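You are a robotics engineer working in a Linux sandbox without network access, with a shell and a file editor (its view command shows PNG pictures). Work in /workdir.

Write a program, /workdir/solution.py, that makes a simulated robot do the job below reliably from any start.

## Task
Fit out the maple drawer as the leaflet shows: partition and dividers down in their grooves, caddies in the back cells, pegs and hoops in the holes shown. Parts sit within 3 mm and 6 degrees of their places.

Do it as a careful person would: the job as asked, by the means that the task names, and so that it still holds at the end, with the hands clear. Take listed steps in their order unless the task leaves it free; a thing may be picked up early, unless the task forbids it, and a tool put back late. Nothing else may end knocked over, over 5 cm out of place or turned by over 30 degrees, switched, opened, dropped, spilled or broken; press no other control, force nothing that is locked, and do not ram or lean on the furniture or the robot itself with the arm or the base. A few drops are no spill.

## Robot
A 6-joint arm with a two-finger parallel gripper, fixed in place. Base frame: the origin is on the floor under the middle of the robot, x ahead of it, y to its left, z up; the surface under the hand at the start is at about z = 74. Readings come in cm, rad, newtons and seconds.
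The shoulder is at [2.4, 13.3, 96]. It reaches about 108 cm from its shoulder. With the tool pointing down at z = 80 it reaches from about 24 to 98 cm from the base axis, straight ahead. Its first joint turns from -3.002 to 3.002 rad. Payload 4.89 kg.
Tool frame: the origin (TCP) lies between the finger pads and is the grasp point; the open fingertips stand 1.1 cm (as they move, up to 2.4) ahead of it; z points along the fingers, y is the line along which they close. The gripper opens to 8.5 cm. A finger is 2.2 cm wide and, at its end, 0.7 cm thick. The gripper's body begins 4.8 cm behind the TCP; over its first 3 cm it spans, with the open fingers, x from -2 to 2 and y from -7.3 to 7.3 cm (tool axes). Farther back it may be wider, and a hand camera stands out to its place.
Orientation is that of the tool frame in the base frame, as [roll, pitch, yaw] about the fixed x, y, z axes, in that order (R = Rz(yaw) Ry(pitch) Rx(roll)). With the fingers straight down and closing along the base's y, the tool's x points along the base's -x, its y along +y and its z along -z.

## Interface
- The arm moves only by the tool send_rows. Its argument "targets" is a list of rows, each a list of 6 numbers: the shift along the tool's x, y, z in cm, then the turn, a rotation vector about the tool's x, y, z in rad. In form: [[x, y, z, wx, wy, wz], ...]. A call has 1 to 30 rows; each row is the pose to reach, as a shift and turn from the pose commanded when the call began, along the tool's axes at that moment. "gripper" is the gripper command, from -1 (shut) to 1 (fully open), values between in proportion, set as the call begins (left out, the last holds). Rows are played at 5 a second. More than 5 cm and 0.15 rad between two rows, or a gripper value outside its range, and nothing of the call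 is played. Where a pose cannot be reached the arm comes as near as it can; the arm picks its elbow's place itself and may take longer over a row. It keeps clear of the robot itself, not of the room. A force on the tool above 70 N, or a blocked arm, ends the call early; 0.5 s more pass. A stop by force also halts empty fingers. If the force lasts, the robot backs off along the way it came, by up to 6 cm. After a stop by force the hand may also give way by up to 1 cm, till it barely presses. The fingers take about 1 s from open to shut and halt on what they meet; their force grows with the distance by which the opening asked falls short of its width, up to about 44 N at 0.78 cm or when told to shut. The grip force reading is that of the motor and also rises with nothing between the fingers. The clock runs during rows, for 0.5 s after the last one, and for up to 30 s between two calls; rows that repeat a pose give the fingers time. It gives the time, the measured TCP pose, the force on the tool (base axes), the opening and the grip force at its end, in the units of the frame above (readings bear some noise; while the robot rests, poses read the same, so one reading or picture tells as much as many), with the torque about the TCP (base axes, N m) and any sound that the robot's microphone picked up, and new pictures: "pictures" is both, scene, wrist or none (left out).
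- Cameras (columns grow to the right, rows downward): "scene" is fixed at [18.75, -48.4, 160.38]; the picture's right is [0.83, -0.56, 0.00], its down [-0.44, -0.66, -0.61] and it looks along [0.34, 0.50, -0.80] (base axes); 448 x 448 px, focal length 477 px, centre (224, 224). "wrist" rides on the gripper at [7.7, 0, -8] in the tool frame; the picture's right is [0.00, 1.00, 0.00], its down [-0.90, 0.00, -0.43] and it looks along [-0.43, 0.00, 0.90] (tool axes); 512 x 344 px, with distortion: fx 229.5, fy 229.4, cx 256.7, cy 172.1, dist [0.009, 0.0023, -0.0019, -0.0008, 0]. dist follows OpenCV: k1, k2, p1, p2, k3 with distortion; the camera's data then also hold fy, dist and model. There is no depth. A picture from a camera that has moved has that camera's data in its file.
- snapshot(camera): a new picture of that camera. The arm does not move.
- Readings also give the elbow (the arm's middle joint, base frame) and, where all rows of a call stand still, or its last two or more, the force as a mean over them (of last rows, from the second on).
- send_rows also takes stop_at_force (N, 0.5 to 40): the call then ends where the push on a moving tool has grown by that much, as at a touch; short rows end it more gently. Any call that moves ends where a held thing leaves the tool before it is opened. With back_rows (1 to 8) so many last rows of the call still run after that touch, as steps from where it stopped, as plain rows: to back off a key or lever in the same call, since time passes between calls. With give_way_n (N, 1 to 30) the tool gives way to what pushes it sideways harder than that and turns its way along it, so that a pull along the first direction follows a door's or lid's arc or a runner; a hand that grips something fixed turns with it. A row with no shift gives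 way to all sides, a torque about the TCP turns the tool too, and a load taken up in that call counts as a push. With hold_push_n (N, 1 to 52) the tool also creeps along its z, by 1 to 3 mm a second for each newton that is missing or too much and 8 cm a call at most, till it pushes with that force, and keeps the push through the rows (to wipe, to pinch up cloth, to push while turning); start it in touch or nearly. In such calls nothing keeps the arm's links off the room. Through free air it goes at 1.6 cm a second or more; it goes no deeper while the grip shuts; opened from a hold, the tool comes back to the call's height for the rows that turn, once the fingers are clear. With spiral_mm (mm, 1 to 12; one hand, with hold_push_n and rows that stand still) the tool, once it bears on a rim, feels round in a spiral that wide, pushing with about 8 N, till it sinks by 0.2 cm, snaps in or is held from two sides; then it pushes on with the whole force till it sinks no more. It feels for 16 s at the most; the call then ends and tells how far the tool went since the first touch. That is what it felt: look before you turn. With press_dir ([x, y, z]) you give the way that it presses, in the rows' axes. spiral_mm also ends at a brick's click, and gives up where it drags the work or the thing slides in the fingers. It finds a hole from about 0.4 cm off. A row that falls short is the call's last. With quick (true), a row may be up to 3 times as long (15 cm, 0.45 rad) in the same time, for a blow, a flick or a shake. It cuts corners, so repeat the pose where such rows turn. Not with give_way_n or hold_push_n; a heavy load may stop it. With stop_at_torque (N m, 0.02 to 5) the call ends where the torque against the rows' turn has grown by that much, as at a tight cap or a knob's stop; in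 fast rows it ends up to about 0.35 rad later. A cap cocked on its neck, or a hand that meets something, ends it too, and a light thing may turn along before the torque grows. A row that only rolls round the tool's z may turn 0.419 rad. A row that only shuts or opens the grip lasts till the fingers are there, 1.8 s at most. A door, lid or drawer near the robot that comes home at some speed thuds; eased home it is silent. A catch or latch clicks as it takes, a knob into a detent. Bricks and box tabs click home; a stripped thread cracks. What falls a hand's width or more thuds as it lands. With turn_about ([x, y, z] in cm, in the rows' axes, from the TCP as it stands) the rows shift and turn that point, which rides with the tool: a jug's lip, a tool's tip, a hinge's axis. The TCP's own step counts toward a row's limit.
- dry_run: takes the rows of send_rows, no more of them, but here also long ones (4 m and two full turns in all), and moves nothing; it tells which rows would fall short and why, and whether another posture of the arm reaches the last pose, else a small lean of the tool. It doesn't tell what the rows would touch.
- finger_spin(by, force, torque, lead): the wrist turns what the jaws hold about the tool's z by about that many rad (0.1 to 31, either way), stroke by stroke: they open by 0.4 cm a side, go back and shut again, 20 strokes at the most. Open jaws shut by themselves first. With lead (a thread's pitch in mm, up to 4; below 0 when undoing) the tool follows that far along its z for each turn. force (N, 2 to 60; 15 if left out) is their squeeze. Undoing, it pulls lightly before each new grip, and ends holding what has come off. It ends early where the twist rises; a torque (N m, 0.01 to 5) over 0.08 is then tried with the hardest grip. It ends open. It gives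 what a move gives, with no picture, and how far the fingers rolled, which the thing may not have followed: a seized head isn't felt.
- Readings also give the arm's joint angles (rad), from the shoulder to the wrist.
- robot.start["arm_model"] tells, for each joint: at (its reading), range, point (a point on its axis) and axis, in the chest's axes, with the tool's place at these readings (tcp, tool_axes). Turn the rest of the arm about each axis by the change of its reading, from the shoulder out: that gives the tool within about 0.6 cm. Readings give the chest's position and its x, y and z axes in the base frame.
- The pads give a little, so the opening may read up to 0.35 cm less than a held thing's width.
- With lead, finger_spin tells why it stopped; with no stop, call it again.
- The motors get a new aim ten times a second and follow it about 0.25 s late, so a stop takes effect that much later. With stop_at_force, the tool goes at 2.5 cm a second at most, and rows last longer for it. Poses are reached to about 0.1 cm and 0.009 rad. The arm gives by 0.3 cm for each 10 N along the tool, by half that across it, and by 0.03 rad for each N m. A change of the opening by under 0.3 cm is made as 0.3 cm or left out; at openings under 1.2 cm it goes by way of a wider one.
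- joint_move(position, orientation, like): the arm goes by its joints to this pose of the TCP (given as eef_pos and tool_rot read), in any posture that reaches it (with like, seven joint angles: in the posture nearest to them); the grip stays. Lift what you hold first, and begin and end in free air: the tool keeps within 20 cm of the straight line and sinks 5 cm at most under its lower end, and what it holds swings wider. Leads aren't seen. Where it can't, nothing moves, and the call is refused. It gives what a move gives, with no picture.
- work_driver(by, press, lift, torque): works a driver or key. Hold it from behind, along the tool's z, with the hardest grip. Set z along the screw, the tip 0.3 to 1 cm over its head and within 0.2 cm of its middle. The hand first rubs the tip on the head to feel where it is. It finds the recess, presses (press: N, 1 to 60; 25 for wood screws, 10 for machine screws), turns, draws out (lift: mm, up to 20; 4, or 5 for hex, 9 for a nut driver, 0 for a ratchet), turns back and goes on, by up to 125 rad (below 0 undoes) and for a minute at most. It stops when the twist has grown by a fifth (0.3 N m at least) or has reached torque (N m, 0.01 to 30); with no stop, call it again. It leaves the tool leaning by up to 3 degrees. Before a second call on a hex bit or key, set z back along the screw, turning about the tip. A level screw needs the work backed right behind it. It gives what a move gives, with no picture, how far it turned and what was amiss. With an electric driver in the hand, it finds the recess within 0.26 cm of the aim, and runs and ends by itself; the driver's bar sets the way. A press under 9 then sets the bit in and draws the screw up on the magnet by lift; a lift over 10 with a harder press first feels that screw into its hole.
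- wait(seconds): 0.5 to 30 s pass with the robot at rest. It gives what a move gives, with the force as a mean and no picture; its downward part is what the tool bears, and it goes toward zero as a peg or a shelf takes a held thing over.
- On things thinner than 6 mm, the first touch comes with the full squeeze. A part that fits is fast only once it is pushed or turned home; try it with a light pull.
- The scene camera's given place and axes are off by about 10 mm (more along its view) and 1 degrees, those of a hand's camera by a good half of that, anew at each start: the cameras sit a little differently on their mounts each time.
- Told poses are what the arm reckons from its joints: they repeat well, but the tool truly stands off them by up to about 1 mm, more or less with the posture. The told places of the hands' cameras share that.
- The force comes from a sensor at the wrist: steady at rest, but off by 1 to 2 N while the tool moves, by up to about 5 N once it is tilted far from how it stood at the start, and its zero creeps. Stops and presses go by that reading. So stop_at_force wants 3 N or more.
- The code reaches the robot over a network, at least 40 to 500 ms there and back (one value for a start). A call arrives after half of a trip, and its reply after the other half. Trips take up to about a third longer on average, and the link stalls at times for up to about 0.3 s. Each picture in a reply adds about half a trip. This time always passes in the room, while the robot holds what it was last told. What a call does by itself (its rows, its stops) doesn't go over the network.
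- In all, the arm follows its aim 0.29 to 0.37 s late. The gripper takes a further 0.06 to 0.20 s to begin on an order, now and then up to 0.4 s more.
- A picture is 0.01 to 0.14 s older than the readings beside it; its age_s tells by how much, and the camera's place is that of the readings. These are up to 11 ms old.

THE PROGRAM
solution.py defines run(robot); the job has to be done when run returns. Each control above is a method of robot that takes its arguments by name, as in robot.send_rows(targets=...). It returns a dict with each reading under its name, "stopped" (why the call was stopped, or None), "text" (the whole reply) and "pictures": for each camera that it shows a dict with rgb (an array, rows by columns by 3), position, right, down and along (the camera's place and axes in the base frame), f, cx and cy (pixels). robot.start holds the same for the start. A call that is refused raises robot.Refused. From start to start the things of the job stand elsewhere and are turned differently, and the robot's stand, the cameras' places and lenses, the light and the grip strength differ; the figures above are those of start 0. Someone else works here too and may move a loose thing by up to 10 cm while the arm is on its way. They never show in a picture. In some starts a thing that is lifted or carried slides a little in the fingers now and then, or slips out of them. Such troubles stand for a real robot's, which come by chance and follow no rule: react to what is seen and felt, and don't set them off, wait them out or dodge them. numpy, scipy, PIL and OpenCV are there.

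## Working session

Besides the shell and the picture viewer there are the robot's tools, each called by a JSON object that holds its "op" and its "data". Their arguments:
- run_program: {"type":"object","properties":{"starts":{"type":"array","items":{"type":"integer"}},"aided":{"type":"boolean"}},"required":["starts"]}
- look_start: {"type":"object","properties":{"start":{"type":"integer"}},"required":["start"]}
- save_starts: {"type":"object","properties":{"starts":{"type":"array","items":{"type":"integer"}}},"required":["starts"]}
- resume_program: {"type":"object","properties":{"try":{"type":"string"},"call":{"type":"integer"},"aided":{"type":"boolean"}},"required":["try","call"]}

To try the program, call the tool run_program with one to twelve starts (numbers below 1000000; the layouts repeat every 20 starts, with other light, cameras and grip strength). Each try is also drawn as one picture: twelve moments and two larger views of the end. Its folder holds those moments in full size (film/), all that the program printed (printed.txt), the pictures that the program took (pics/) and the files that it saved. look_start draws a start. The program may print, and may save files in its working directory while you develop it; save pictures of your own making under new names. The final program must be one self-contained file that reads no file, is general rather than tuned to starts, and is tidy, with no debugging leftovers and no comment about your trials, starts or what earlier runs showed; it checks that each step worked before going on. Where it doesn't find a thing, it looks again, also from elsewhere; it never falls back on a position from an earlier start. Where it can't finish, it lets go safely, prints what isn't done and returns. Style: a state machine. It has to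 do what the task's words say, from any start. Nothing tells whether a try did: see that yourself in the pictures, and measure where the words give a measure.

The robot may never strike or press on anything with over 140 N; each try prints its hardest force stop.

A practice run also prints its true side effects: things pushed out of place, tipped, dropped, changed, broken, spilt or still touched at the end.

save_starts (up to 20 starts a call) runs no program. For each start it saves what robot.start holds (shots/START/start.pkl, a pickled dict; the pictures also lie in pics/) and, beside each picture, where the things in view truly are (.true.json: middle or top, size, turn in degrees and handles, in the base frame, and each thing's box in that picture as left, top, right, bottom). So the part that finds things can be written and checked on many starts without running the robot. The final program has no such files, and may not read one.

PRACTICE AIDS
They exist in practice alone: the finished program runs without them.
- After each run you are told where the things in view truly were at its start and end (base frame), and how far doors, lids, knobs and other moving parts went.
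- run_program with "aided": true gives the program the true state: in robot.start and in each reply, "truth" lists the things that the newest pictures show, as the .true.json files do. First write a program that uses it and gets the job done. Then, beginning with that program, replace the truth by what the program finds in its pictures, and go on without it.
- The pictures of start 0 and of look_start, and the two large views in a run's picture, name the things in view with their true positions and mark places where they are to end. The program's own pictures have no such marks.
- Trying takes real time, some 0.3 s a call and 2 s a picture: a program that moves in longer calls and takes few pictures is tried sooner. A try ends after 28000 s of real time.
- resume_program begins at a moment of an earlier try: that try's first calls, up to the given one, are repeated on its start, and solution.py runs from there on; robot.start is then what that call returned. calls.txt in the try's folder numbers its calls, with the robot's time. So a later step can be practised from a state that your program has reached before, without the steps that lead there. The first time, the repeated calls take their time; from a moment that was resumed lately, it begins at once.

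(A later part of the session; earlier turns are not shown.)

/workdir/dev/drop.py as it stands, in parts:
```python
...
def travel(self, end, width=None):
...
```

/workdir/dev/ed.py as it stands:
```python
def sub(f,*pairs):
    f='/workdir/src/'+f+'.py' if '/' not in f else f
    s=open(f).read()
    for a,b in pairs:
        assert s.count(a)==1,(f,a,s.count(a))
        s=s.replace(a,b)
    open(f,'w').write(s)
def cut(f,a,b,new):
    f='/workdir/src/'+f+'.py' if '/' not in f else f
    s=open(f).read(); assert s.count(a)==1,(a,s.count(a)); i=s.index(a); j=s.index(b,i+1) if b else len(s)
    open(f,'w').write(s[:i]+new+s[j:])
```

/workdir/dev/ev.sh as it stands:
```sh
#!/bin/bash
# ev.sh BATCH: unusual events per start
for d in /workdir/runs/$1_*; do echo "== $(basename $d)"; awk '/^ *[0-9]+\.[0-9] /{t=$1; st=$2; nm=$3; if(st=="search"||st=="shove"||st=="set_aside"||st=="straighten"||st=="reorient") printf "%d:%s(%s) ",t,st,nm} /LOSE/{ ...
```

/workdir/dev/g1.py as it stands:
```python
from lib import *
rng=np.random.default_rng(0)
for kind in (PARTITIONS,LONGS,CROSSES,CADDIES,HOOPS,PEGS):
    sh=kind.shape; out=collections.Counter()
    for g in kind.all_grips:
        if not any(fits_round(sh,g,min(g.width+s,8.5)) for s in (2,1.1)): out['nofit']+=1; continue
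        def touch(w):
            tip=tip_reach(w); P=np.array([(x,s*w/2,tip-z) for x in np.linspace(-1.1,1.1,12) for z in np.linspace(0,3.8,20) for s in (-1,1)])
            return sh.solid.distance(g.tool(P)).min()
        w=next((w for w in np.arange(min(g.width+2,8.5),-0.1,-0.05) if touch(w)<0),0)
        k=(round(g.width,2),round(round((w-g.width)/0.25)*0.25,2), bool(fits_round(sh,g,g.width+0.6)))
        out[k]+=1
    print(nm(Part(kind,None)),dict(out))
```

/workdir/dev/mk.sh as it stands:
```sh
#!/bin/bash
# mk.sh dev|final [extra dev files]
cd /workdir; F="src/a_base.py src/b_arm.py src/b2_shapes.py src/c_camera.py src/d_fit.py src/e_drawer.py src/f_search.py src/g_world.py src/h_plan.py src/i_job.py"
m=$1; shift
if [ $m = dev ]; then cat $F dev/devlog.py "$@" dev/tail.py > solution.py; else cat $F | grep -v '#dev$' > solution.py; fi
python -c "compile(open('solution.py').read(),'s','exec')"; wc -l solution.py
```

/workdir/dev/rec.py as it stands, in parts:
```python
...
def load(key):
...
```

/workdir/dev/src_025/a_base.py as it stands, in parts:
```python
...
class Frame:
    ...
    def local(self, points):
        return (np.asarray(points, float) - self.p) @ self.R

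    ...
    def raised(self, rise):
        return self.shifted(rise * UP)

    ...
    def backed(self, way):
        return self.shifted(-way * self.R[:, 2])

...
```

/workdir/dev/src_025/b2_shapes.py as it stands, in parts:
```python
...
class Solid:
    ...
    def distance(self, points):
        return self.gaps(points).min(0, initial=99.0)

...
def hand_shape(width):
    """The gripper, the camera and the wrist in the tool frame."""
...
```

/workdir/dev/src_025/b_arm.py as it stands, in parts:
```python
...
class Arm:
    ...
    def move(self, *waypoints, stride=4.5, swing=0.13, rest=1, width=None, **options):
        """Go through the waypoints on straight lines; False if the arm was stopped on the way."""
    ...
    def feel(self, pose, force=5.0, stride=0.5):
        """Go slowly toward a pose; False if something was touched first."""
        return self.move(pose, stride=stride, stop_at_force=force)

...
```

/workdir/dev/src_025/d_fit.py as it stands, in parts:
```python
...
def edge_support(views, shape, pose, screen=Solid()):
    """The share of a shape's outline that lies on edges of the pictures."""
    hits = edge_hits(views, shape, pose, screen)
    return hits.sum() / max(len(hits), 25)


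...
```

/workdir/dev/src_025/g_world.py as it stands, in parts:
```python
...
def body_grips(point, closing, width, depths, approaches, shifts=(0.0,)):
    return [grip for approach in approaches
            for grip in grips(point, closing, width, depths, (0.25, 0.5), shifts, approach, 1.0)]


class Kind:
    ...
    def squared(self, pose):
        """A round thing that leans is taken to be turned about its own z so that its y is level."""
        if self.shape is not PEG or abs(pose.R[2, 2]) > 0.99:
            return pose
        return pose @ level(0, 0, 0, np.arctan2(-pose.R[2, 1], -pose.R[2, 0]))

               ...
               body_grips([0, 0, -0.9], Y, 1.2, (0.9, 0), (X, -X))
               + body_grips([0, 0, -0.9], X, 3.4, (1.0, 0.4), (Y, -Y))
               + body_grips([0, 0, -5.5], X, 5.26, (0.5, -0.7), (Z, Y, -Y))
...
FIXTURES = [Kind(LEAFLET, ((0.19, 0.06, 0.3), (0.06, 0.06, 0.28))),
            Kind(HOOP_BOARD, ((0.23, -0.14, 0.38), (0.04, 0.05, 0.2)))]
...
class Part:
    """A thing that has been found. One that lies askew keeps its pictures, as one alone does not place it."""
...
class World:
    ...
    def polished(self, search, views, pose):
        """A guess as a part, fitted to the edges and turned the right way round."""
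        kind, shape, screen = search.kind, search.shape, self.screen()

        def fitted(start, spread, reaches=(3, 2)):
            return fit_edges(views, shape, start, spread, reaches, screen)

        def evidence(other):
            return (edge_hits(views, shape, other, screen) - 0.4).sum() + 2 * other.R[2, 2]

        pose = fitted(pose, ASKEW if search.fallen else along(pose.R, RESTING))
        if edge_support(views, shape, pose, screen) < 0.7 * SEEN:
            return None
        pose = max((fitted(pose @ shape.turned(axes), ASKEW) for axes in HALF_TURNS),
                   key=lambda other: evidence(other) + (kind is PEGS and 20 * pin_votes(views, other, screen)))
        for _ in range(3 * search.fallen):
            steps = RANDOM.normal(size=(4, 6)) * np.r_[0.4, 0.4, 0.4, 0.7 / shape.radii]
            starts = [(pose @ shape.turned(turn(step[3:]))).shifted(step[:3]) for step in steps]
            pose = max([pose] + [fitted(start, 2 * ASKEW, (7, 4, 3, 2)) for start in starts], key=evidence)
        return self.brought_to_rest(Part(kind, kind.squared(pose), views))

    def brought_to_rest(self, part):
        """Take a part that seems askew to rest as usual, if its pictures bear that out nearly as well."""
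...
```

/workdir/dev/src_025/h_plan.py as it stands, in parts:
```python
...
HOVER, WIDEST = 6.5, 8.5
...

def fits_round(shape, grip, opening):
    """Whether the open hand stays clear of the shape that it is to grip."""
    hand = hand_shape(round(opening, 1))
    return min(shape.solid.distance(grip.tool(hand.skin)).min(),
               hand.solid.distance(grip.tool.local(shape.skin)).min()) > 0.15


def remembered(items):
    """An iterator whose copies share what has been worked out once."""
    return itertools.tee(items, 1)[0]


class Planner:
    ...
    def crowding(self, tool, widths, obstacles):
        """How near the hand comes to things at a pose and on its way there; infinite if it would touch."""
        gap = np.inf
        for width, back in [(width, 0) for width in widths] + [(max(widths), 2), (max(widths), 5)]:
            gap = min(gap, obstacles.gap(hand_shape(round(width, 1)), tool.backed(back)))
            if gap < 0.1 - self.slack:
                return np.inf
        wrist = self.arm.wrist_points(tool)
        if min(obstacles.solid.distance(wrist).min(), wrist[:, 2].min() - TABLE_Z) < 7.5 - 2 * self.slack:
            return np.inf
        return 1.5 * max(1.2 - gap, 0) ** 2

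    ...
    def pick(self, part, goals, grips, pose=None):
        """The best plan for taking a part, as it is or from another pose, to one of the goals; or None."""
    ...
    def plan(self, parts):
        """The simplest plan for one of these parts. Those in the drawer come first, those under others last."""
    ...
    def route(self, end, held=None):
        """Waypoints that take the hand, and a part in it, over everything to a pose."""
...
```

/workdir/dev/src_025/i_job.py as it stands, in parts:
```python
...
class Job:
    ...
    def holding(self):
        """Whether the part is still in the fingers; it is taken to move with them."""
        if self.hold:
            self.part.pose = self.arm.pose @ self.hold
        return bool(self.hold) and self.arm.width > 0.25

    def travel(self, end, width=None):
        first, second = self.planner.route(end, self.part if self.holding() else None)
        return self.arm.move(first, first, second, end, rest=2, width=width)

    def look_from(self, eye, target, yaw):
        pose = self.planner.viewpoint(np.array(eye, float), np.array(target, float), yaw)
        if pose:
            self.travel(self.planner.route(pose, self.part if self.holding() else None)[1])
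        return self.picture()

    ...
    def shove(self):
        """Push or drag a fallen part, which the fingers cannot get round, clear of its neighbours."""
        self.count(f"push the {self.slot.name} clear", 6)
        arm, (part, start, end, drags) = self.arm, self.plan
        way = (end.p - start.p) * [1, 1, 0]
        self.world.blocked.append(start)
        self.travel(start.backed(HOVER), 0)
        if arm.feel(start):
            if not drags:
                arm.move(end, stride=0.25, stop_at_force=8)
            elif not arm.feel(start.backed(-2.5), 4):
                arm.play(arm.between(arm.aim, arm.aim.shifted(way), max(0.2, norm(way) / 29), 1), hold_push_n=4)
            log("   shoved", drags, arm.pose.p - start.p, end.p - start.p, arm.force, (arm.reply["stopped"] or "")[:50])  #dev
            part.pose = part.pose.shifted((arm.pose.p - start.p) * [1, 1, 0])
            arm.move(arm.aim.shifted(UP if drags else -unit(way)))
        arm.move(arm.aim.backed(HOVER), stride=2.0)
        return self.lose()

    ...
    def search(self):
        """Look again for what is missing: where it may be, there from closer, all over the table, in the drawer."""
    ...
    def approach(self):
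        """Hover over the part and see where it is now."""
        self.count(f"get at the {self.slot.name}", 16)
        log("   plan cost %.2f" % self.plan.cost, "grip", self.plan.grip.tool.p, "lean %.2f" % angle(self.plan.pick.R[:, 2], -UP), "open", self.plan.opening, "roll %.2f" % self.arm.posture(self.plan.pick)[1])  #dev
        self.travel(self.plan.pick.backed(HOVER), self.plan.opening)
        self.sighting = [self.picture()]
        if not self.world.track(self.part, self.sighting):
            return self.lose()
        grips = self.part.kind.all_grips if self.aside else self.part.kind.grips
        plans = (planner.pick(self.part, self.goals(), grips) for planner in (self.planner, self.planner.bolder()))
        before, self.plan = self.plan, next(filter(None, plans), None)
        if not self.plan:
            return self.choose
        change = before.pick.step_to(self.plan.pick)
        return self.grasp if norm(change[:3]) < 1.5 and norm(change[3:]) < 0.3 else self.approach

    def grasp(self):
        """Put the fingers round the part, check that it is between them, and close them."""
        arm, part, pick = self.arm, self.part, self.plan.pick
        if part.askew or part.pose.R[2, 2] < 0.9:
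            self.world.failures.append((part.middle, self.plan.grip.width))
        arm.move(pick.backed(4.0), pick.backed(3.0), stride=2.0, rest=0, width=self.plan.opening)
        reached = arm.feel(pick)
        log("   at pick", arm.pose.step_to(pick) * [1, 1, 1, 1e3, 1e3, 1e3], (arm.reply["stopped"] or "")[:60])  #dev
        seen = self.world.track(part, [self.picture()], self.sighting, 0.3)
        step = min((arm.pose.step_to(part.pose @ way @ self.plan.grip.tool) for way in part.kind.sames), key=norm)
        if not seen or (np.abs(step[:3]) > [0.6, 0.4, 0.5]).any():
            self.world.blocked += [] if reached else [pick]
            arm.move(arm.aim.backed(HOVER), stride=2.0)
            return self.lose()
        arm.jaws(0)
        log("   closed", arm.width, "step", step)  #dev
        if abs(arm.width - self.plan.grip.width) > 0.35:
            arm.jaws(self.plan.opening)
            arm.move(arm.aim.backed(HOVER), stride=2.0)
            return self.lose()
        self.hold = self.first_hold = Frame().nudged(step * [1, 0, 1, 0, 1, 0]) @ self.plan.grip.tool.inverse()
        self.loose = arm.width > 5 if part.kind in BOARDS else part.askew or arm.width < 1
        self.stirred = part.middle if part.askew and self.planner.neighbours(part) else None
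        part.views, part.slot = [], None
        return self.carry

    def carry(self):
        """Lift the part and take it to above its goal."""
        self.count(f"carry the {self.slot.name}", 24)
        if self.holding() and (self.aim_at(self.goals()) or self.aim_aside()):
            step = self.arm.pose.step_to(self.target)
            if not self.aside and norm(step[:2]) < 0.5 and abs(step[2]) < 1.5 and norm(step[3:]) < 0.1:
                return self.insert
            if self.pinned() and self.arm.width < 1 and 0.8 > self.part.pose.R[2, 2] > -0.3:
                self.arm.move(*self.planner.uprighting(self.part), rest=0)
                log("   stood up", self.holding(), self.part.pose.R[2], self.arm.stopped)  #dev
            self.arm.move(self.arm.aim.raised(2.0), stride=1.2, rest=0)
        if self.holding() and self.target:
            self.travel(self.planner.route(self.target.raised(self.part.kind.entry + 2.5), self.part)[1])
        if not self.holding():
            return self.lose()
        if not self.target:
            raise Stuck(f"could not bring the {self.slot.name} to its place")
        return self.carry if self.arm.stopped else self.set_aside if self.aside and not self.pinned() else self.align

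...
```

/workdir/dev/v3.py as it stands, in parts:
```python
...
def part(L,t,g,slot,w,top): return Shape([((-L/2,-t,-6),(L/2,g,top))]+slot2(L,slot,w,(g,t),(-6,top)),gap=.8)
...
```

```bash
cd /workdir/dev; export OMP_NUM_THREADS=1 OPENBLAS_NUM_THREADS=1; cat > e2.py <<'EOF'
from ed import *
cut('h_plan','def fits_round(','def remembered','''def fits_round(shape, grip, opening):
    """Whether the hand stays clear of the shape that it is to grip, both open and till it is nearly shut on it."""
    def gap(hand):
        return min(shape.solid.distance(grip.tool(hand.skin)).min(),
                   hand.solid.distance(grip.tool.local(shape.skin)).min())

    return gap(hand_shape(round(opening, 1))) > 0.15 and gap(hand_shape(round(grip.width + 0.6, 1))) > -0.05


''')
sub('h_plan',
("[(max(widths), 2), (max(widths), 5)]:","[(max(widths), back) for back in (2, 4.3, HOVER)]:"))
sub('g_world',
("body_grips([0, 0, -0.9], X, 3.4, (1.0, 0.4), (Y, -Y))","body_grips([0, 0, -1.9], X, 4.7, (1.0, 0.5), (Y, -Y))"),
("""        return self.brought_to_rest(Part(kind, kind.squared(pose), views))
""","""        part = self.brought_to_rest(Part(kind, kind.squared(pose), views))
        unexpected = part.askew and not search.fallen and kind not in FIXTURES
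        return None if unexpected and edge_support(views, shape, pose, screen) < 0.62 else part
"""))
sub('i_job',
("""        first, second = self.planner.route(end, self.part if self.holding() else None)
        return self.arm.move(first, first, second, end, rest=2, width=width)
""","""        \"\"\"Go over everything to a pose, or to above it if things are in the way.\"\"\"
        first, second = self.planner.route(end, self.part if self.holding() else None)
        return self.arm.move(first, first, second, rest=2, width=width)
"""),
("""            self.travel(self.planner.route(pose, self.part if self.holding() else None)[1])
""","""            self.travel(pose)
"""),
("""        self.travel(start.backed(HOVER), 0)
        if arm.feel(start):
""","""        self.travel(start.backed(HOVER), 0)
        if arm.feel(start.backed(HOVER), 10) and arm.feel(start):
"""),
("""        self.travel(self.plan.pick.backed(HOVER), self.plan.opening)
""","""        self.travel(self.plan.pick.backed(HOVER), self.plan.opening)
        self.arm.feel(self.plan.pick.backed(HOVER), 10)
"""),
("""        arm.move(pick.backed(4.0), pick.backed(3.0), stride=2.0, rest=0, width=self.plan.opening)
        reached = arm.feel(pick)
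""","""        arm.move(pick.backed(5.0), pick.backed(3.0), rest=0, width=self.plan.opening, stop_at_force=10)
        reached = arm.feel(pick)
"""),
("""            self.travel(self.planner.route(self.target.raised(self.part.kind.entry + 2.5), self.part)[1])
""","""            self.travel(self.target.raised(self.part.kind.entry + 2.5))
"""))
EOF
python e2.py; python g1.py; cat drop.py set_s.py set_b.py; python - <<'EOF'
import pickle
S=pickle.load(open('/workdir/dev/cache/drops1.pkl','rb')); print(len(S), [i for i,s in enumerate(S) if 5<=s[1]<=7])
EOF
```

```text
partition {(1.2, 0.0, True): 422, 'nofit': 110, (np.float64(6.0), 0.0, True): 784}
long {(0.8, 0.0, True): 426, 'nofit': 106, (np.float64(5.6), 0.0, True): 784}
cross {(0.8, 0.0, True): 468, (np.float64(5.6), 0.0, True): 784, 'nofit': 64}
caddy {(1.2, -0.25, True): 56, (4.7, 0.0, False): 4, (5.26, 0.0, True): 100, (7.26, 0.0, True): 60, (3.8, 0.0, True): 112, 'nofit': 36, (4.7, 0.0, True): 20, (3.8, 0.0, False): 8, (3.4, 0.5, False): 2, (4.7, 0.5, False): 4, (3.4, 0.0, True): 10, (3.4, 0.0, False): 4}
hoop {(1.43, 0.0, True): 332, (0.6, -0.25, True): 216, (0.6, 0.0, True): 136, (0.6, -0.25, False): 8, (0.6, 0.25, True): 32, 'nofit': 96, (0.6, 0.25, False): 8}
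peg {(1.97, 0.0, True): 206, (7.25, 0.0, True): 200}


# ---- development only: let parts fall on the way, and go on with the next slot when stuck
DROP_RANDOM = np.random.default_rng()
DROPS = {int(DROP_RANDOM.choice(c)) for c in DROP_SETS}
ONLY = globals().get("ONLY")
_travel = Job.travel
def travel(self, end, width=None):
    n = SLOTS.index(self.slot) if self.slot else None
    if self.hold and n in DROPS and self.robot.tag == "carry" and self.arm.width > 1 * (self.part.kind is HOOPS):
        DROPS.remove(n)
        a, b = self.planner.route(end, self.part)
        up, on = self.arm.between(self.arm.aim, a, 4.5, 0.13), self.arm.between(a, b, 4.5, 0.13)
        k = len(up) + (0 if DROP_RANDOM.uniform() < 0.25 else DROP_RANDOM.integers(1, len(on) + 2))
        rows = up + [a] + on + [b] * 4
        k = min(k, 26)
        self.arm.play(rows[:k])
        self.arm.play(rows[k:k + 2], gripper=float(np.interp(self.arm.width + 0.7, JAW_WIDTHS, JAW_ORDERS)))
        self.arm.jaws(0)
        log("   DROPPED", self.slot.name, self.arm.pose.p, k - len(up), len(on))
        return False
    return _travel(self, end, width)
Job.travel = travel
def skip(self, slot):
    ghost = Part(slot.kind, Frame([0, 0, -500])); ghost.slot = slot; ghost.ghost = True
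    self.world.parts.append(ghost); STOCK[slot.kind] += 1
def run_on(self):
    state = self.survey
    while state:
        try:
            self.robot.tag = state.__name__; log("%6.1f" % self.arm.reply["clock"], state.__name__, self.slot.name if self.slot else "", self.arm.pose.p, "w", self.arm.width)
            first = state.__name__ == "survey"
            state = state()
            if first and ONLY:
                for n, slot in enumerate(SLOTS):
                    if n not in ONLY: skip(self, slot)
        except Stuck as trouble:
            self.give_up(trouble)
            if not self.slot or not self.world.empty_slots(): return
            print("skipped", SLOTS.index(self.slot)); skip(self, self.slot)
            for part in self.world.parts:
                if part.kind is self.slot.kind and not part.slot and (part is self.part or part.askew): part.slot = Slot(part.kind, Frame([0, 0, -500]), ""); part.ghost = True
            state = self.choose
Job.run = run_on
_confirm = World.confirm
World.confirm = lambda self, part, views: hasattr(part, "ghost") or _confirm(self, part, views)
_count = Job.count
Job.count = lambda self, what, most: _count(self, what, 8 if what.startswith("find a ") else most)
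DROP_SETS = [[5, 6, 7], [8, 9], [10], [11, 12], [13, 14]]
DROP_SETS = [[0], [1, 2], [3, 4]]
ONLY = [0, 1, 2, 3, 4]
340 [0, 1, 2, 3, 4, 5, 20, 21, 22, 23, 24, 25, 40, 41, 42, 43, 44, 45, 60, 61, 62, 63, 64, 65, 80, 81, 82, 83, 84, 85, 100, 101, 102, 103, 104, 105, 120, 121, 122, 123, 124, 125, 140, 141, 142, 143, 144, 145, 160, 161, 162, 163, 164, 165, 180, 181, 182, 183, 184, 185, 200, 201, 202, 203, 204, 205, 220, 221, 222, 223, 224, 225, 240, 241, 242, 243, 244, 245, 260, 261, 262, 263, 264, 265, 280, 281, 282, 283, 284, 285, 300, 301, 302, 303, 304, 305, 320, 321, 322, 323, 324, 325]
```

```bash
cd /workdir/dev; export OMP_NUM_THREADS=1 OPENBLAS_NUM_THREADS=1; sed -i 's/round(grip.width + 0.6, 1))) > -0.05/round(grip.width + 0.3, 1))) > -0.05/' ../src/h_plan.py; python g1.py | tail -3; (timeout 500 python rp.py 1 "[i for i in range(170) if 5<=S[i][1]<=7]" > r1.txt 2>&1 &); timeout 500 python rp.py 1 "[i for i in range(170,340) if 5<=S[i][1]<=7]" > r2.txt 2>&1; sleep 20; cat r1.txt r2.txt | cut -c1-3 | sort | uniq -c; grep -h BAD r1.txt r2.txt | cut -c1-250; grep -h "w4.7" r1.txt r2.txt | wc -l
```

```text
caddy {(1.2, -0.25, True): 56, 'nofit': 48, (5.26, 0.0, True): 100, (7.26, 0.0, True): 60, (3.8, 0.0, True): 112, (4.7, 0.0, True): 20, (3.8, 0.0, False): 8, (3.4, 0.5, False): 2, (3.4, 0.0, True): 10}
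hoop {(1.43, 0.0, True): 332, (0.6, -0.25, True): 216, (0.6, 0.0, True): 136, (0.6, -0.25, False): 8, (0.6, 0.25, True): 32, 'nofit': 96, (0.6, 0.25, False): 8}
peg {(1.97, 0.0, True): 206, (7.25, 0.0, True): 200}
    102 ok 
0
```

```bash
cd /workdir; awk 'length>120 && !/#dev$/' src/*.py; cp -r src dev/src_026; dev/mk.sh dev dev/set_s.py dev/drop.py
```

```text
2272 solution.py
```

{"op": "run_program", "data": {"starts": [188,189,190,191,192,193]}}

```text
start 188: the program ran to its end; ended at 3786 s after 1863 calls; force stops 7, the hardest at 74 N; side effects: dr cup2 on the floor; picture: runs/026_start188/film.png
truly, at the start (base frame, cm): maple drawer box middle [72.3, 5.0, 78.3], turned 90.0 degrees; grooved partition middle [72.5, 31.1, 77.8], turned 0.0 degrees; long divider middle [72.5, 35.3, 77.6], turned 0.0 degrees; cross divider middle [72.5, 43.7, 77.6], turned 0.0 degrees; long divider middle [72.5, 39.5, 77.6], turned 0.0 degrees; cross divider middle [72.5, 47.9, 77.6], turned 0.0 degrees; plate peg middle [79.2, -43.1, 77.7], turned -72.0 degrees; plate peg middle [92.2, -41.9, 77.7], turned -155.0 degrees; plate peg middle [97.2, -13.5, 77.7], turned -136.0 degrees; plate peg middle [67.8, -45.1, 77.7], turned 171.0 degrees; lid hoop middle [76.0, -29.0, 79.1], turned -90.0 degrees; lid hoop middle [81.0, -29.0, 79.1], turned -90.0 degrees; lid hoop middle [86.0, -29.0, 79.1], turned -90.0 degrees; lift-out caddy middle [59.2, -20.9, 77.7], turned -91.0 degrees; lift-out caddy middle [61.4, -30.3, 77.7], turned 89.0 degrees; lift-out caddy middle [60.8, -38.2, 77.7], turned -92.0 degrees
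truly, at the end (base frame, cm): maple drawer box middle [71.2, 7.4, 78.3], turned 87.0 degrees; grooved partition middle [69.5, 7.9, 78.2], turned 177.0 degrees; long divider middle [69.1, 1.1, 78.0], turned -3.0 degrees; cross divider middle [64.5, -1.9, 78.0], turned -94.0 degrees; long divider middle [68.7, -5.4, 78.0], turned -3.0 degrees; cross divider middle [73.3, -2.4, 78.0], turned -94.0 degrees; plate peg middle [79.5, 10.5, 79.0], turned 158.0 degrees; plate peg middle [72.0, 19.6, 79.0], turned -4.0 degrees; plate peg middle [71.5, 11.0, 79.0], turned -89.0 degrees; plate peg middle [80.0, 19.1, 79.0], turned -132.0 degrees; lid hoop middle [59.9, 18.1, 79.8], turned -93.0 degrees; lid hoop middle [67.9, 17.7, 79.8], turned 87.0 degrees; lid hoop middle [63.9, 17.9, 79.8], turned -93.0 degrees; lift-out caddy middle [59.5, -2.8, 80.6], turned -3.0 degrees; lift-out caddy middle [60.6, 4.7, 78.9], turned 87.0 degrees; leaflet middle [107.2, 14.2, 87.3], turned -101.0 degrees
Stopped: could not line up the caddy. Not in place: 1 x caddy, 3 x hoop, 4 x peg
skipped 6
Stopped: could not find a caddy that can be taken. Not in place: 1 x caddy, 2 x hoop, 4 x peg
skipped 7
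All parts sit in their places.

start 189: the program ran to its end; ended at 1220 s after 498 calls; force stops 0; side effects: none; picture: runs/026_start189/film.png
truly, at the start (base frame, cm): maple drawer box middle [60.6, 9.6, 78.3], turned -90.0 degrees; grooved partition middle [62.5, 36.1, 77.8], turned 0.0 degrees; long divider middle [62.5, 40.3, 77.6], turned 0.0 degrees; cross divider middle [62.5, 48.7, 77.6], turned 0.0 degrees; long divider middle [62.5, 44.5, 77.6], turned 0.0 degrees; cross divider middle [62.5, 52.9, 77.6], turned 0.0 degrees; plate peg middle [83.7, -7.1, 77.7], turned 104.0 degrees; plate peg middle [63.4, -41.3, 77.7], turned -73.0 degrees; plate peg middle [58.2, -39.3, 77.7], turned -67.0 degrees; plate peg middle [74.0, -38.5, 75.0], turned -179.0 degrees; lid hoop middle [66.0, -24.0, 79.1], turned -90.0 degrees; lid hoop middle [71.0, -24.0, 79.1], turned -90.0 degrees; lid hoop middle [76.0, -24.0, 79.1], turned -90.0 degrees; lift-out caddy middle [50.2, -16.5, 77.7], turned -90.0 degrees; lift-out caddy middle [47.9, -29.5, 77.7], turned -61.0 degrees; lift-out caddy middle [49.0, -39.1, 77.7], turned -72.0 degrees
truly, at the end (base frame, cm): maple drawer box middle [60.6, 9.6, 78.3], turned -90.0 degrees; grooved partition middle [62.5, 9.1, 78.2], turned 0.0 degrees; long divider middle [62.5, 16.0, 78.0], turned 0.0 degrees; cross divider middle [67.0, 19.2, 78.0], turned 89.0 degrees; long divider middle [62.6, 22.4, 78.0], turned 0.0 degrees; cross divider middle [58.2, 19.2, 78.0], turned 89.0 degrees; plate peg middle [60.5, 6.0, 79.0], turned 56.0 degrees; plate peg middle [52.4, 6.0, 79.0], turned 5.0 degrees; plate peg middle [60.4, -2.6, 79.0], turned -76.0 degrees; plate peg middle [52.4,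 -2.5, 79.0], turned -78.0 degrees; lid hoop middle [68.4, -0.6, 79.8], turned -91.0 degrees; lid hoop middle [67.8, -1.7, 77.0], turned -102.0 degrees; lid hoop middle [72.4, -0.6, 79.8], turned -90.0 degrees; lift-out caddy middle [71.2, 12.7, 78.9], turned -91.0 degrees; lift-out caddy middle [71.3, 19.2, 78.9], turned -90.0 degrees; lift-out caddy middle [71.4, 25.7, 78.9], turned -90.0 degrees
Stopped: could not find a hoop that can be taken. Not in place: 1 x hoop, 4 x peg
skipped 10
All parts sit in their places.

start 190: the program ran to its end; ended at 1381 s after 579 calls; force stops 0; side effects: none; picture: runs/026_start190/film.png
truly, at the start (base frame, cm): maple drawer box middle [56.6, 10.0, 78.3], turned -90.0 degrees; grooved partition middle [57.5, 36.1, 77.8], turned 0.0 degrees; long divider middle [57.5, 40.3, 77.6], turned 0.0 degrees; cross divider middle [57.5, 48.7, 77.6], turned 0.0 degrees; long divider middle [57.5, 44.5, 77.6], turned 0.0 degrees; cross divider middle [57.5, 52.9, 77.6], turned 0.0 degrees; plate peg middle [47.3, -41.3, 77.7], turned -63.0 degrees; plate peg middle [78.5, -1.1, 77.7], turned -115.0 degrees; plate peg middle [80.4, -27.0, 77.7], turned -55.0 degrees; plate peg middle [78.8, -10.2, 77.7], turned 153.0 degrees; lid hoop middle [61.0, -24.0, 79.1], turned -90.0 degrees; lid hoop middle [66.0, -24.0, 79.1], turned -90.0 degrees; lid hoop middle [71.0, -24.0, 79.1], turned -90.0 degrees; lift-out caddy middle [45.2, -16.5, 77.7], turned -90.0 degrees; lift-out caddy middle [42.9, -26.6, 77.7], turned -105.0 degrees; lift-out caddy middle [60.1, -43.9, 77.7], turned -65.0 degrees
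truly, at the end (base frame, cm): maple drawer box middle [56.6, 10.0, 78.3], turned -90.0 degrees; grooved partition middle [58.5, 9.6, 78.2], turned 0.0 degrees; long divider middle [58.5, 16.5, 78.0], turned 0.0 degrees; cross divider middle [62.9, 19.7, 78.0], turned 90.0 degrees; long divider middle [58.5, 22.9, 78.0], turned 0.0 degrees; cross divider middle [54.1, 19.6, 78.0], turned 90.0 degrees; plate peg middle [48.5, -2.2, 79.0], turned 176.0 degrees; plate peg middle [56.5, 6.4, 79.0], turned -160.0 degrees; plate peg middle [48.5, 6.4, 79.0], turned 0.0 degrees; plate peg middle [56.5, -2.2, 79.0], turned -150.0 degrees; lid hoop middle [60.5, 0.0, 79.8], turned -90.0 degrees; lid hoop middle [68.5, 0.0, 79.8], turned -90.0 degrees; lid hoop middle [64.5, -0.1, 79.8], turned -90.0 degrees; lift-out caddy middle [67.3, 13.1, 78.9], turned 90.0 degrees; lift-out caddy middle [67.2, 19.7, 78.9], turned -90.0 degrees; lift-out caddy middle [67.1, 26.2, 78.9], turned -90.0 degrees
All parts sit in their places.

start 191: the program ran to its end; ended at 1039 s after 552 calls; force stops 0; side effects: none; picture: runs/026_start191/film.png
truly, at the start (base frame, cm): maple drawer box middle [60.8, 4.7, 78.3], turned -90.0 degrees; grooved partition middle [62.5, 31.1, 77.8], turned 0.0 degrees; long divider middle [62.5, 35.3, 77.6], turned 0.0 degrees; cross divider middle [62.5, 43.7, 77.6], turned 0.0 degrees; long divider middle [62.5, 39.5, 77.6], turned 0.0 degrees; cross divider middle [62.5, 47.9, 77.6], turned 0.0 degrees; plate peg middle [53.3, -48.0, 77.7], turned -179.0 degrees; plate peg middle [91.6, -27.1, 77.7], turned 52.0 degrees; plate peg middle [56.4, -43.4, 77.7], turned 103.0 degrees; plate peg middle [70.8, -44.3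, 77.7], turned 106.0 degrees; lid hoop middle [66.0, -29.0, 79.1], turned -90.0 degrees; lid hoop middle [71.0, -29.0, 79.1], turned -90.0 degrees; lid hoop middle [76.0, -29.0, 79.1], turned -90.0 degrees; lift-out caddy middle [49.9, -22.1, 77.7], turned -81.0 degrees; lift-out caddy middle [48.0, -30.5, 77.7], turned 75.0 degrees; lift-out caddy middle [45.8, -40.2, 77.7], turned 147.0 degrees
truly, at the end (base frame, cm): maple drawer box middle [60.8, 4.7, 78.3], turned -90.0 degrees; grooved partition middle [62.8, 4.2, 78.2], turned 0.0 degrees; long divider middle [62.8, 11.1, 78.0], turned 0.0 degrees; cross divider middle [67.2, 14.3, 78.0], turned 90.0 degrees; long divider middle [62.8, 17.5, 78.0], turned 0.0 degrees; cross divider middle [58.4, 14.4, 78.0], turned 90.0 degrees; plate peg middle [52.7, 1.1, 79.0], turned -94.0 degrees; plate peg middle [52.6, -7.5, 79.0], turned 20.0 degrees; plate peg middle [60.7, 1.1, 79.0], turned 19.0 degrees; plate peg middle [60.6, -7.5, 79.0], turned 176.0 degrees; lid hoop middle [64.7, -5.4, 79.8], turned -91.0 degrees; lid hoop middle [72.6, -5.4, 79.8], turned -91.0 degrees; lid hoop middle [68.7, -5.4, 79.8], turned -91.0 degrees; lift-out caddy middle [71.4, 7.5, 78.9], turned -91.0 degrees; lift-out caddy middle [71.6, 14.2, 78.9], turned 90.0 degrees; lift-out caddy middle [71.6, 20.7, 78.9], turned 89.0 degrees
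All parts sit in their places.

start 192: the program ran to its end; ended at 1776 s after 770 calls; force stops 0; side effects: none; picture: runs/026_start192/film.png
truly, at the start (base frame, cm): maple drawer box middle [59.6, 20.7, 78.3], turned -89.0 degrees; grooved partition middle [62.5, 46.1, 77.8], turned 0.0 degrees; long divider middle [62.5, 50.3, 77.6], turned 0.0 degrees; cross divider middle [62.5, 58.7, 77.6], turned 0.0 degrees; long divider middle [62.5, 54.5, 77.6], turned 0.0 degrees; cross divider middle [62.5, 62.9, 77.6], turned 0.0 degrees; plate peg middle [44.8, -5.5, 77.7], turned 86.0 degrees; plate peg middle [84.5, -14.2, 77.7], turned 34.0 degrees; plate peg middle [56.0, -16.0, 77.7], turned -169.0 degrees; plate peg middle [63.0, -28.7, 77.7], turned 20.0 degrees; lid hoop middle [66.0, -14.0, 79.1], turned -90.0 degrees; lid hoop middle [71.0, -14.0, 79.1], turned -90.0 degrees; lid hoop middle [76.0, -14.0, 79.1], turned -90.0 degrees; lift-out caddy middle [52.4, -7.4, 77.7], turned -86.0 degrees; lift-out caddy middle [47.2, -21.9, 77.7], turned 101.0 degrees; lift-out caddy middle [54.8, -33.4, 77.7], turned -149.0 degrees
truly, at the end (base frame, cm): maple drawer box middle [59.7, 20.7, 78.3], turned -89.0 degrees; grooved partition middle [61.6, 20.3, 78.2], turned 1.0 degrees; long divider middle [61.4, 27.2, 78.0], turned 1.0 degrees; cross divider middle [65.8, 30.5, 78.0], turned 91.0 degrees; long divider middle [61.3, 33.6, 78.0], turned 1.0 degrees; cross divider middle [57.0, 30.3, 78.0], turned 91.0 degrees; plate peg middle [59.9, 8.5, 79.0], turned 46.0 degrees; plate peg middle [59.7, 17.1, 79.0], turned 78.0 degrees; plate peg middle [51.9, 8.3, 79.0], turned 7.0 degrees; plate peg middle [51.7, 16.9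, 79.0], turned 8.0 degrees; lid hoop middle [71.9, 10.9, 79.8], turned -89.0 degrees; lid hoop middle [63.8, 10.7, 79.8], turned 91.0 degrees; lid hoop middle [67.9, 10.8, 79.8], turned -89.0 degrees; lift-out caddy middle [70.2, 24.2, 78.9], turned 91.0 degrees; lift-out caddy middle [70.1, 30.6, 78.9], turned 91.0 degrees; lift-out caddy middle [70.0, 37.0, 78.9], turned -89.0 degrees
All parts sit in their places.

start 193: the program ran to its end; ended at 1548 s after 663 calls; force stops 0; side effects: none; picture: runs/026_start193/film.png
truly, at the start (base frame, cm): maple drawer box middle [64.7, 10.1, 78.3], turned -92.0 degrees; grooved partition middle [67.5, 36.1, 77.8], turned 0.0 degrees; long divider middle [67.5, 40.3, 77.6], turned 0.0 degrees; cross divider middle [67.5, 48.7, 77.6], turned 0.0 degrees; long divider middle [67.5, 44.5, 77.6], turned 0.0 degrees; cross divider middle [67.5, 52.9, 77.6], turned 0.0 degrees; plate peg middle [52.4, -34.0, 77.7], turned 161.0 degrees; plate peg middle [57.3, -33.9, 77.7], turned 57.0 degrees; plate peg middle [52.1, -38.8, 77.7], turned 133.0 degrees; plate peg middle [61.4, -43.1, 77.7], turned 38.0 degrees; lid hoop middle [71.0, -24.0, 79.1], turned -90.0 degrees; lid hoop middle [76.0, -24.0, 79.1], turned -90.0 degrees; lid hoop middle [81.0, -24.0, 79.1], turned -90.0 degrees; lift-out caddy middle [55.0, -17.5, 77.7], turned -95.0 degrees; lift-out caddy middle [55.2, -24.8, 77.7], turned -90.0 degrees; lift-out caddy middle [86.8, -38.2, 77.7], turned 138.0 degrees
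truly, at the end (base frame, cm): maple drawer box middle [64.7, 10.1, 78.3], turned -92.0 degrees; grooved partition middle [66.6, 9.6, 78.2], turned -2.0 degrees; long divider middle [66.9, 16.5, 78.0], turned -2.0 degrees; cross divider middle [71.4, 19.5, 78.0], turned 88.0 degrees; long divider middle [67.1, 22.9, 78.0], turned -2.0 degrees; cross divider middle [62.7, 19.8, 78.0], turned 88.0 degrees; plate peg middle [56.2, -1.8, 79.0], turned 161.0 degrees; plate peg middle [64.5, 6.5, 79.0], turned -16.0 degrees; plate peg middle [64.1, -2.1, 79.0], turned 144.0 degrees; plate peg middle [56.5, 6.8, 79.0], turned 70.0 degrees; lid hoop middle [72.2, -0.2, 79.8], turned -92.0 degrees; lid hoop middle [76.2, -0.5, 79.8], turned -93.0 degrees; lid hoop middle [69.8, -42.3, 74.7], turned 134.0 degrees; lift-out caddy middle [75.4, 12.8, 78.9], turned -92.0 degrees; lift-out caddy middle [75.7, 19.3, 78.9], turned -92.0 degrees; lift-out caddy middle [75.9, 25.8, 78.9], turned 88.0 degrees
Stopped: could not find a hoop that can be taken. Not in place: 1 x hoop, 4 x peg
skipped 10
All parts sit in their places.
```

```bash
cd /workdir; dev/ev.sh 026 | cut -c1-1500
```

```text
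== 026_start188
DROP [LOSE in carry] 277:search(caddy) 415:set_aside(caddy) [LOSE in set_aside] 445:search(caddy) 606:set_aside(caddy) [LOSE in set_aside] 635:search(caddy) 766:set_aside(caddy) [LOSE in set_aside] 796:search(caddy) 926:set_aside(caddy) [LOSE in set_aside] 955:search(caddy) GIVEUP DROP [LOSE in carry] 1182:search(hoop) [LOSE in grasp] 1233:search(caddy) 1304:set_aside(caddy) 1377:set_aside(caddy) 1546:set_aside(caddy) [LOSE in set_aside] 1575:search(caddy) 1686:reorient(caddy) 1786:set_aside(caddy) 1931:set_aside(caddy) [LOSE in carry slip] 1977:search(caddy) 1995:search(caddy) 2018:search(caddy) 2056:search(caddy) [LOSE in carry] 2125:search(caddy) 2164:search(caddy) 2188:search(caddy) GIVEUP 2256:set_aside(hoop) 2327:set_aside(hoop) 2397:set_aside(hoop) [LOSE in carry slip] 2463:search(hoop) 2536:set_aside(hoop) 2604:set_aside(hoop) 2672:set_aside(hoop) 2741:set_aside(hoop) 2808:set_aside(hoop) 2875:set_aside(hoop) 2942:set_aside(hoop) [LOSE in carry] 3008:search(hoop) DROP [LOSE in carry] 3138:search(hoop) DROP [LOSE in carry] 3298:search(peg) DROP [LOSE in carry] 3407:search(peg) 3474:set_aside(peg) 3570:shove(peg) [LOSE in shove] 3602:search(peg) 3676:set_aside(peg) 
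== 026_start189
DROP [LOSE in carry] 310:search(caddy) DROP [LOSE in carry] 477:search(hoop) [LOSE in grasp] 604:search(hoop) 626:search(hoop) 661:search(hoop) 708:search(hoop) 758:search(hoop) 785:search(hoop) [LOSE in approach] 830:search(hoop) 853:search(hoop) 884:search(hoop) GIVEUP DROP [LOSE in carry] 955:search(peg) DROP [LOSE in carry] 1112:search(peg) 
== 026_start190
221:straighten(cross) DROP [LOSE in carry] 311:search(caddy) 329:search(caddy) 357:search(caddy) 400:search(caddy) 476:set_aside(caddy) DROP [LOSE in carry] 717:search(hoop) DROP [LOSE in carry] 966:search(peg) DROP [LOSE in carry] 1119:search(peg) 1139:shove(peg) [LOSE in shove] 1192:search(peg) 1212:shove(peg) [LOSE in shove] 1265:search(peg) 
== 026_start191
DROP [LOSE in carry] 324:search(caddy) DROP [LOSE in carry] 437:search(hoop) DROP [LOSE in carry] 510:search(hoop) 588:set_aside(hoop) DROP [LOSE in carry] 744:search(peg) DROP [LOSE in carry] 858:search(peg) 949:set_aside(peg) 
== 026_start192
[LOSE in grasp] 253:search(caddy) DROP [LOSE in carry] 292:search(caddy) 344:set_aside(caddy) DROP [LOSE in carry] 529:search(hoop) 612:reorient(hoop) 660:set_aside(hoop) [LOSE in set_aside] 690:search(hoop) DROP [LOSE in carry] 913:search(peg) 977:set_aside(peg) DROP [LOSE in carry] 1122:search(peg) [LOSE in grasp] 1195:search(peg) 1212:search(peg) 1237:search(peg) 1327:set_aside(peg) 1435:set_aside(peg) 1668:set_aside(peg) 
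== 026_start193
DROP [LOSE in carry] 324:search(caddy) DROP [LOSE in carry] 409:search(hoop) DROP [LOSE in carry] 493:search(hoop) [LOSE in release] 831:search(hoop) 877:search(hoop) [LOSE in grasp] 971:search(hoop) 992:search(hoop) 1019:search(hoop) 1065:search(hoop) 1106:search(hoop) 1130:search(hoop) 1157:search(hoop) 1203:search(hoop) GIVEUP DROP [LOSE in carry] 1279:search(peg) DROP [LOSE in carry] 1439:search(peg) 
```

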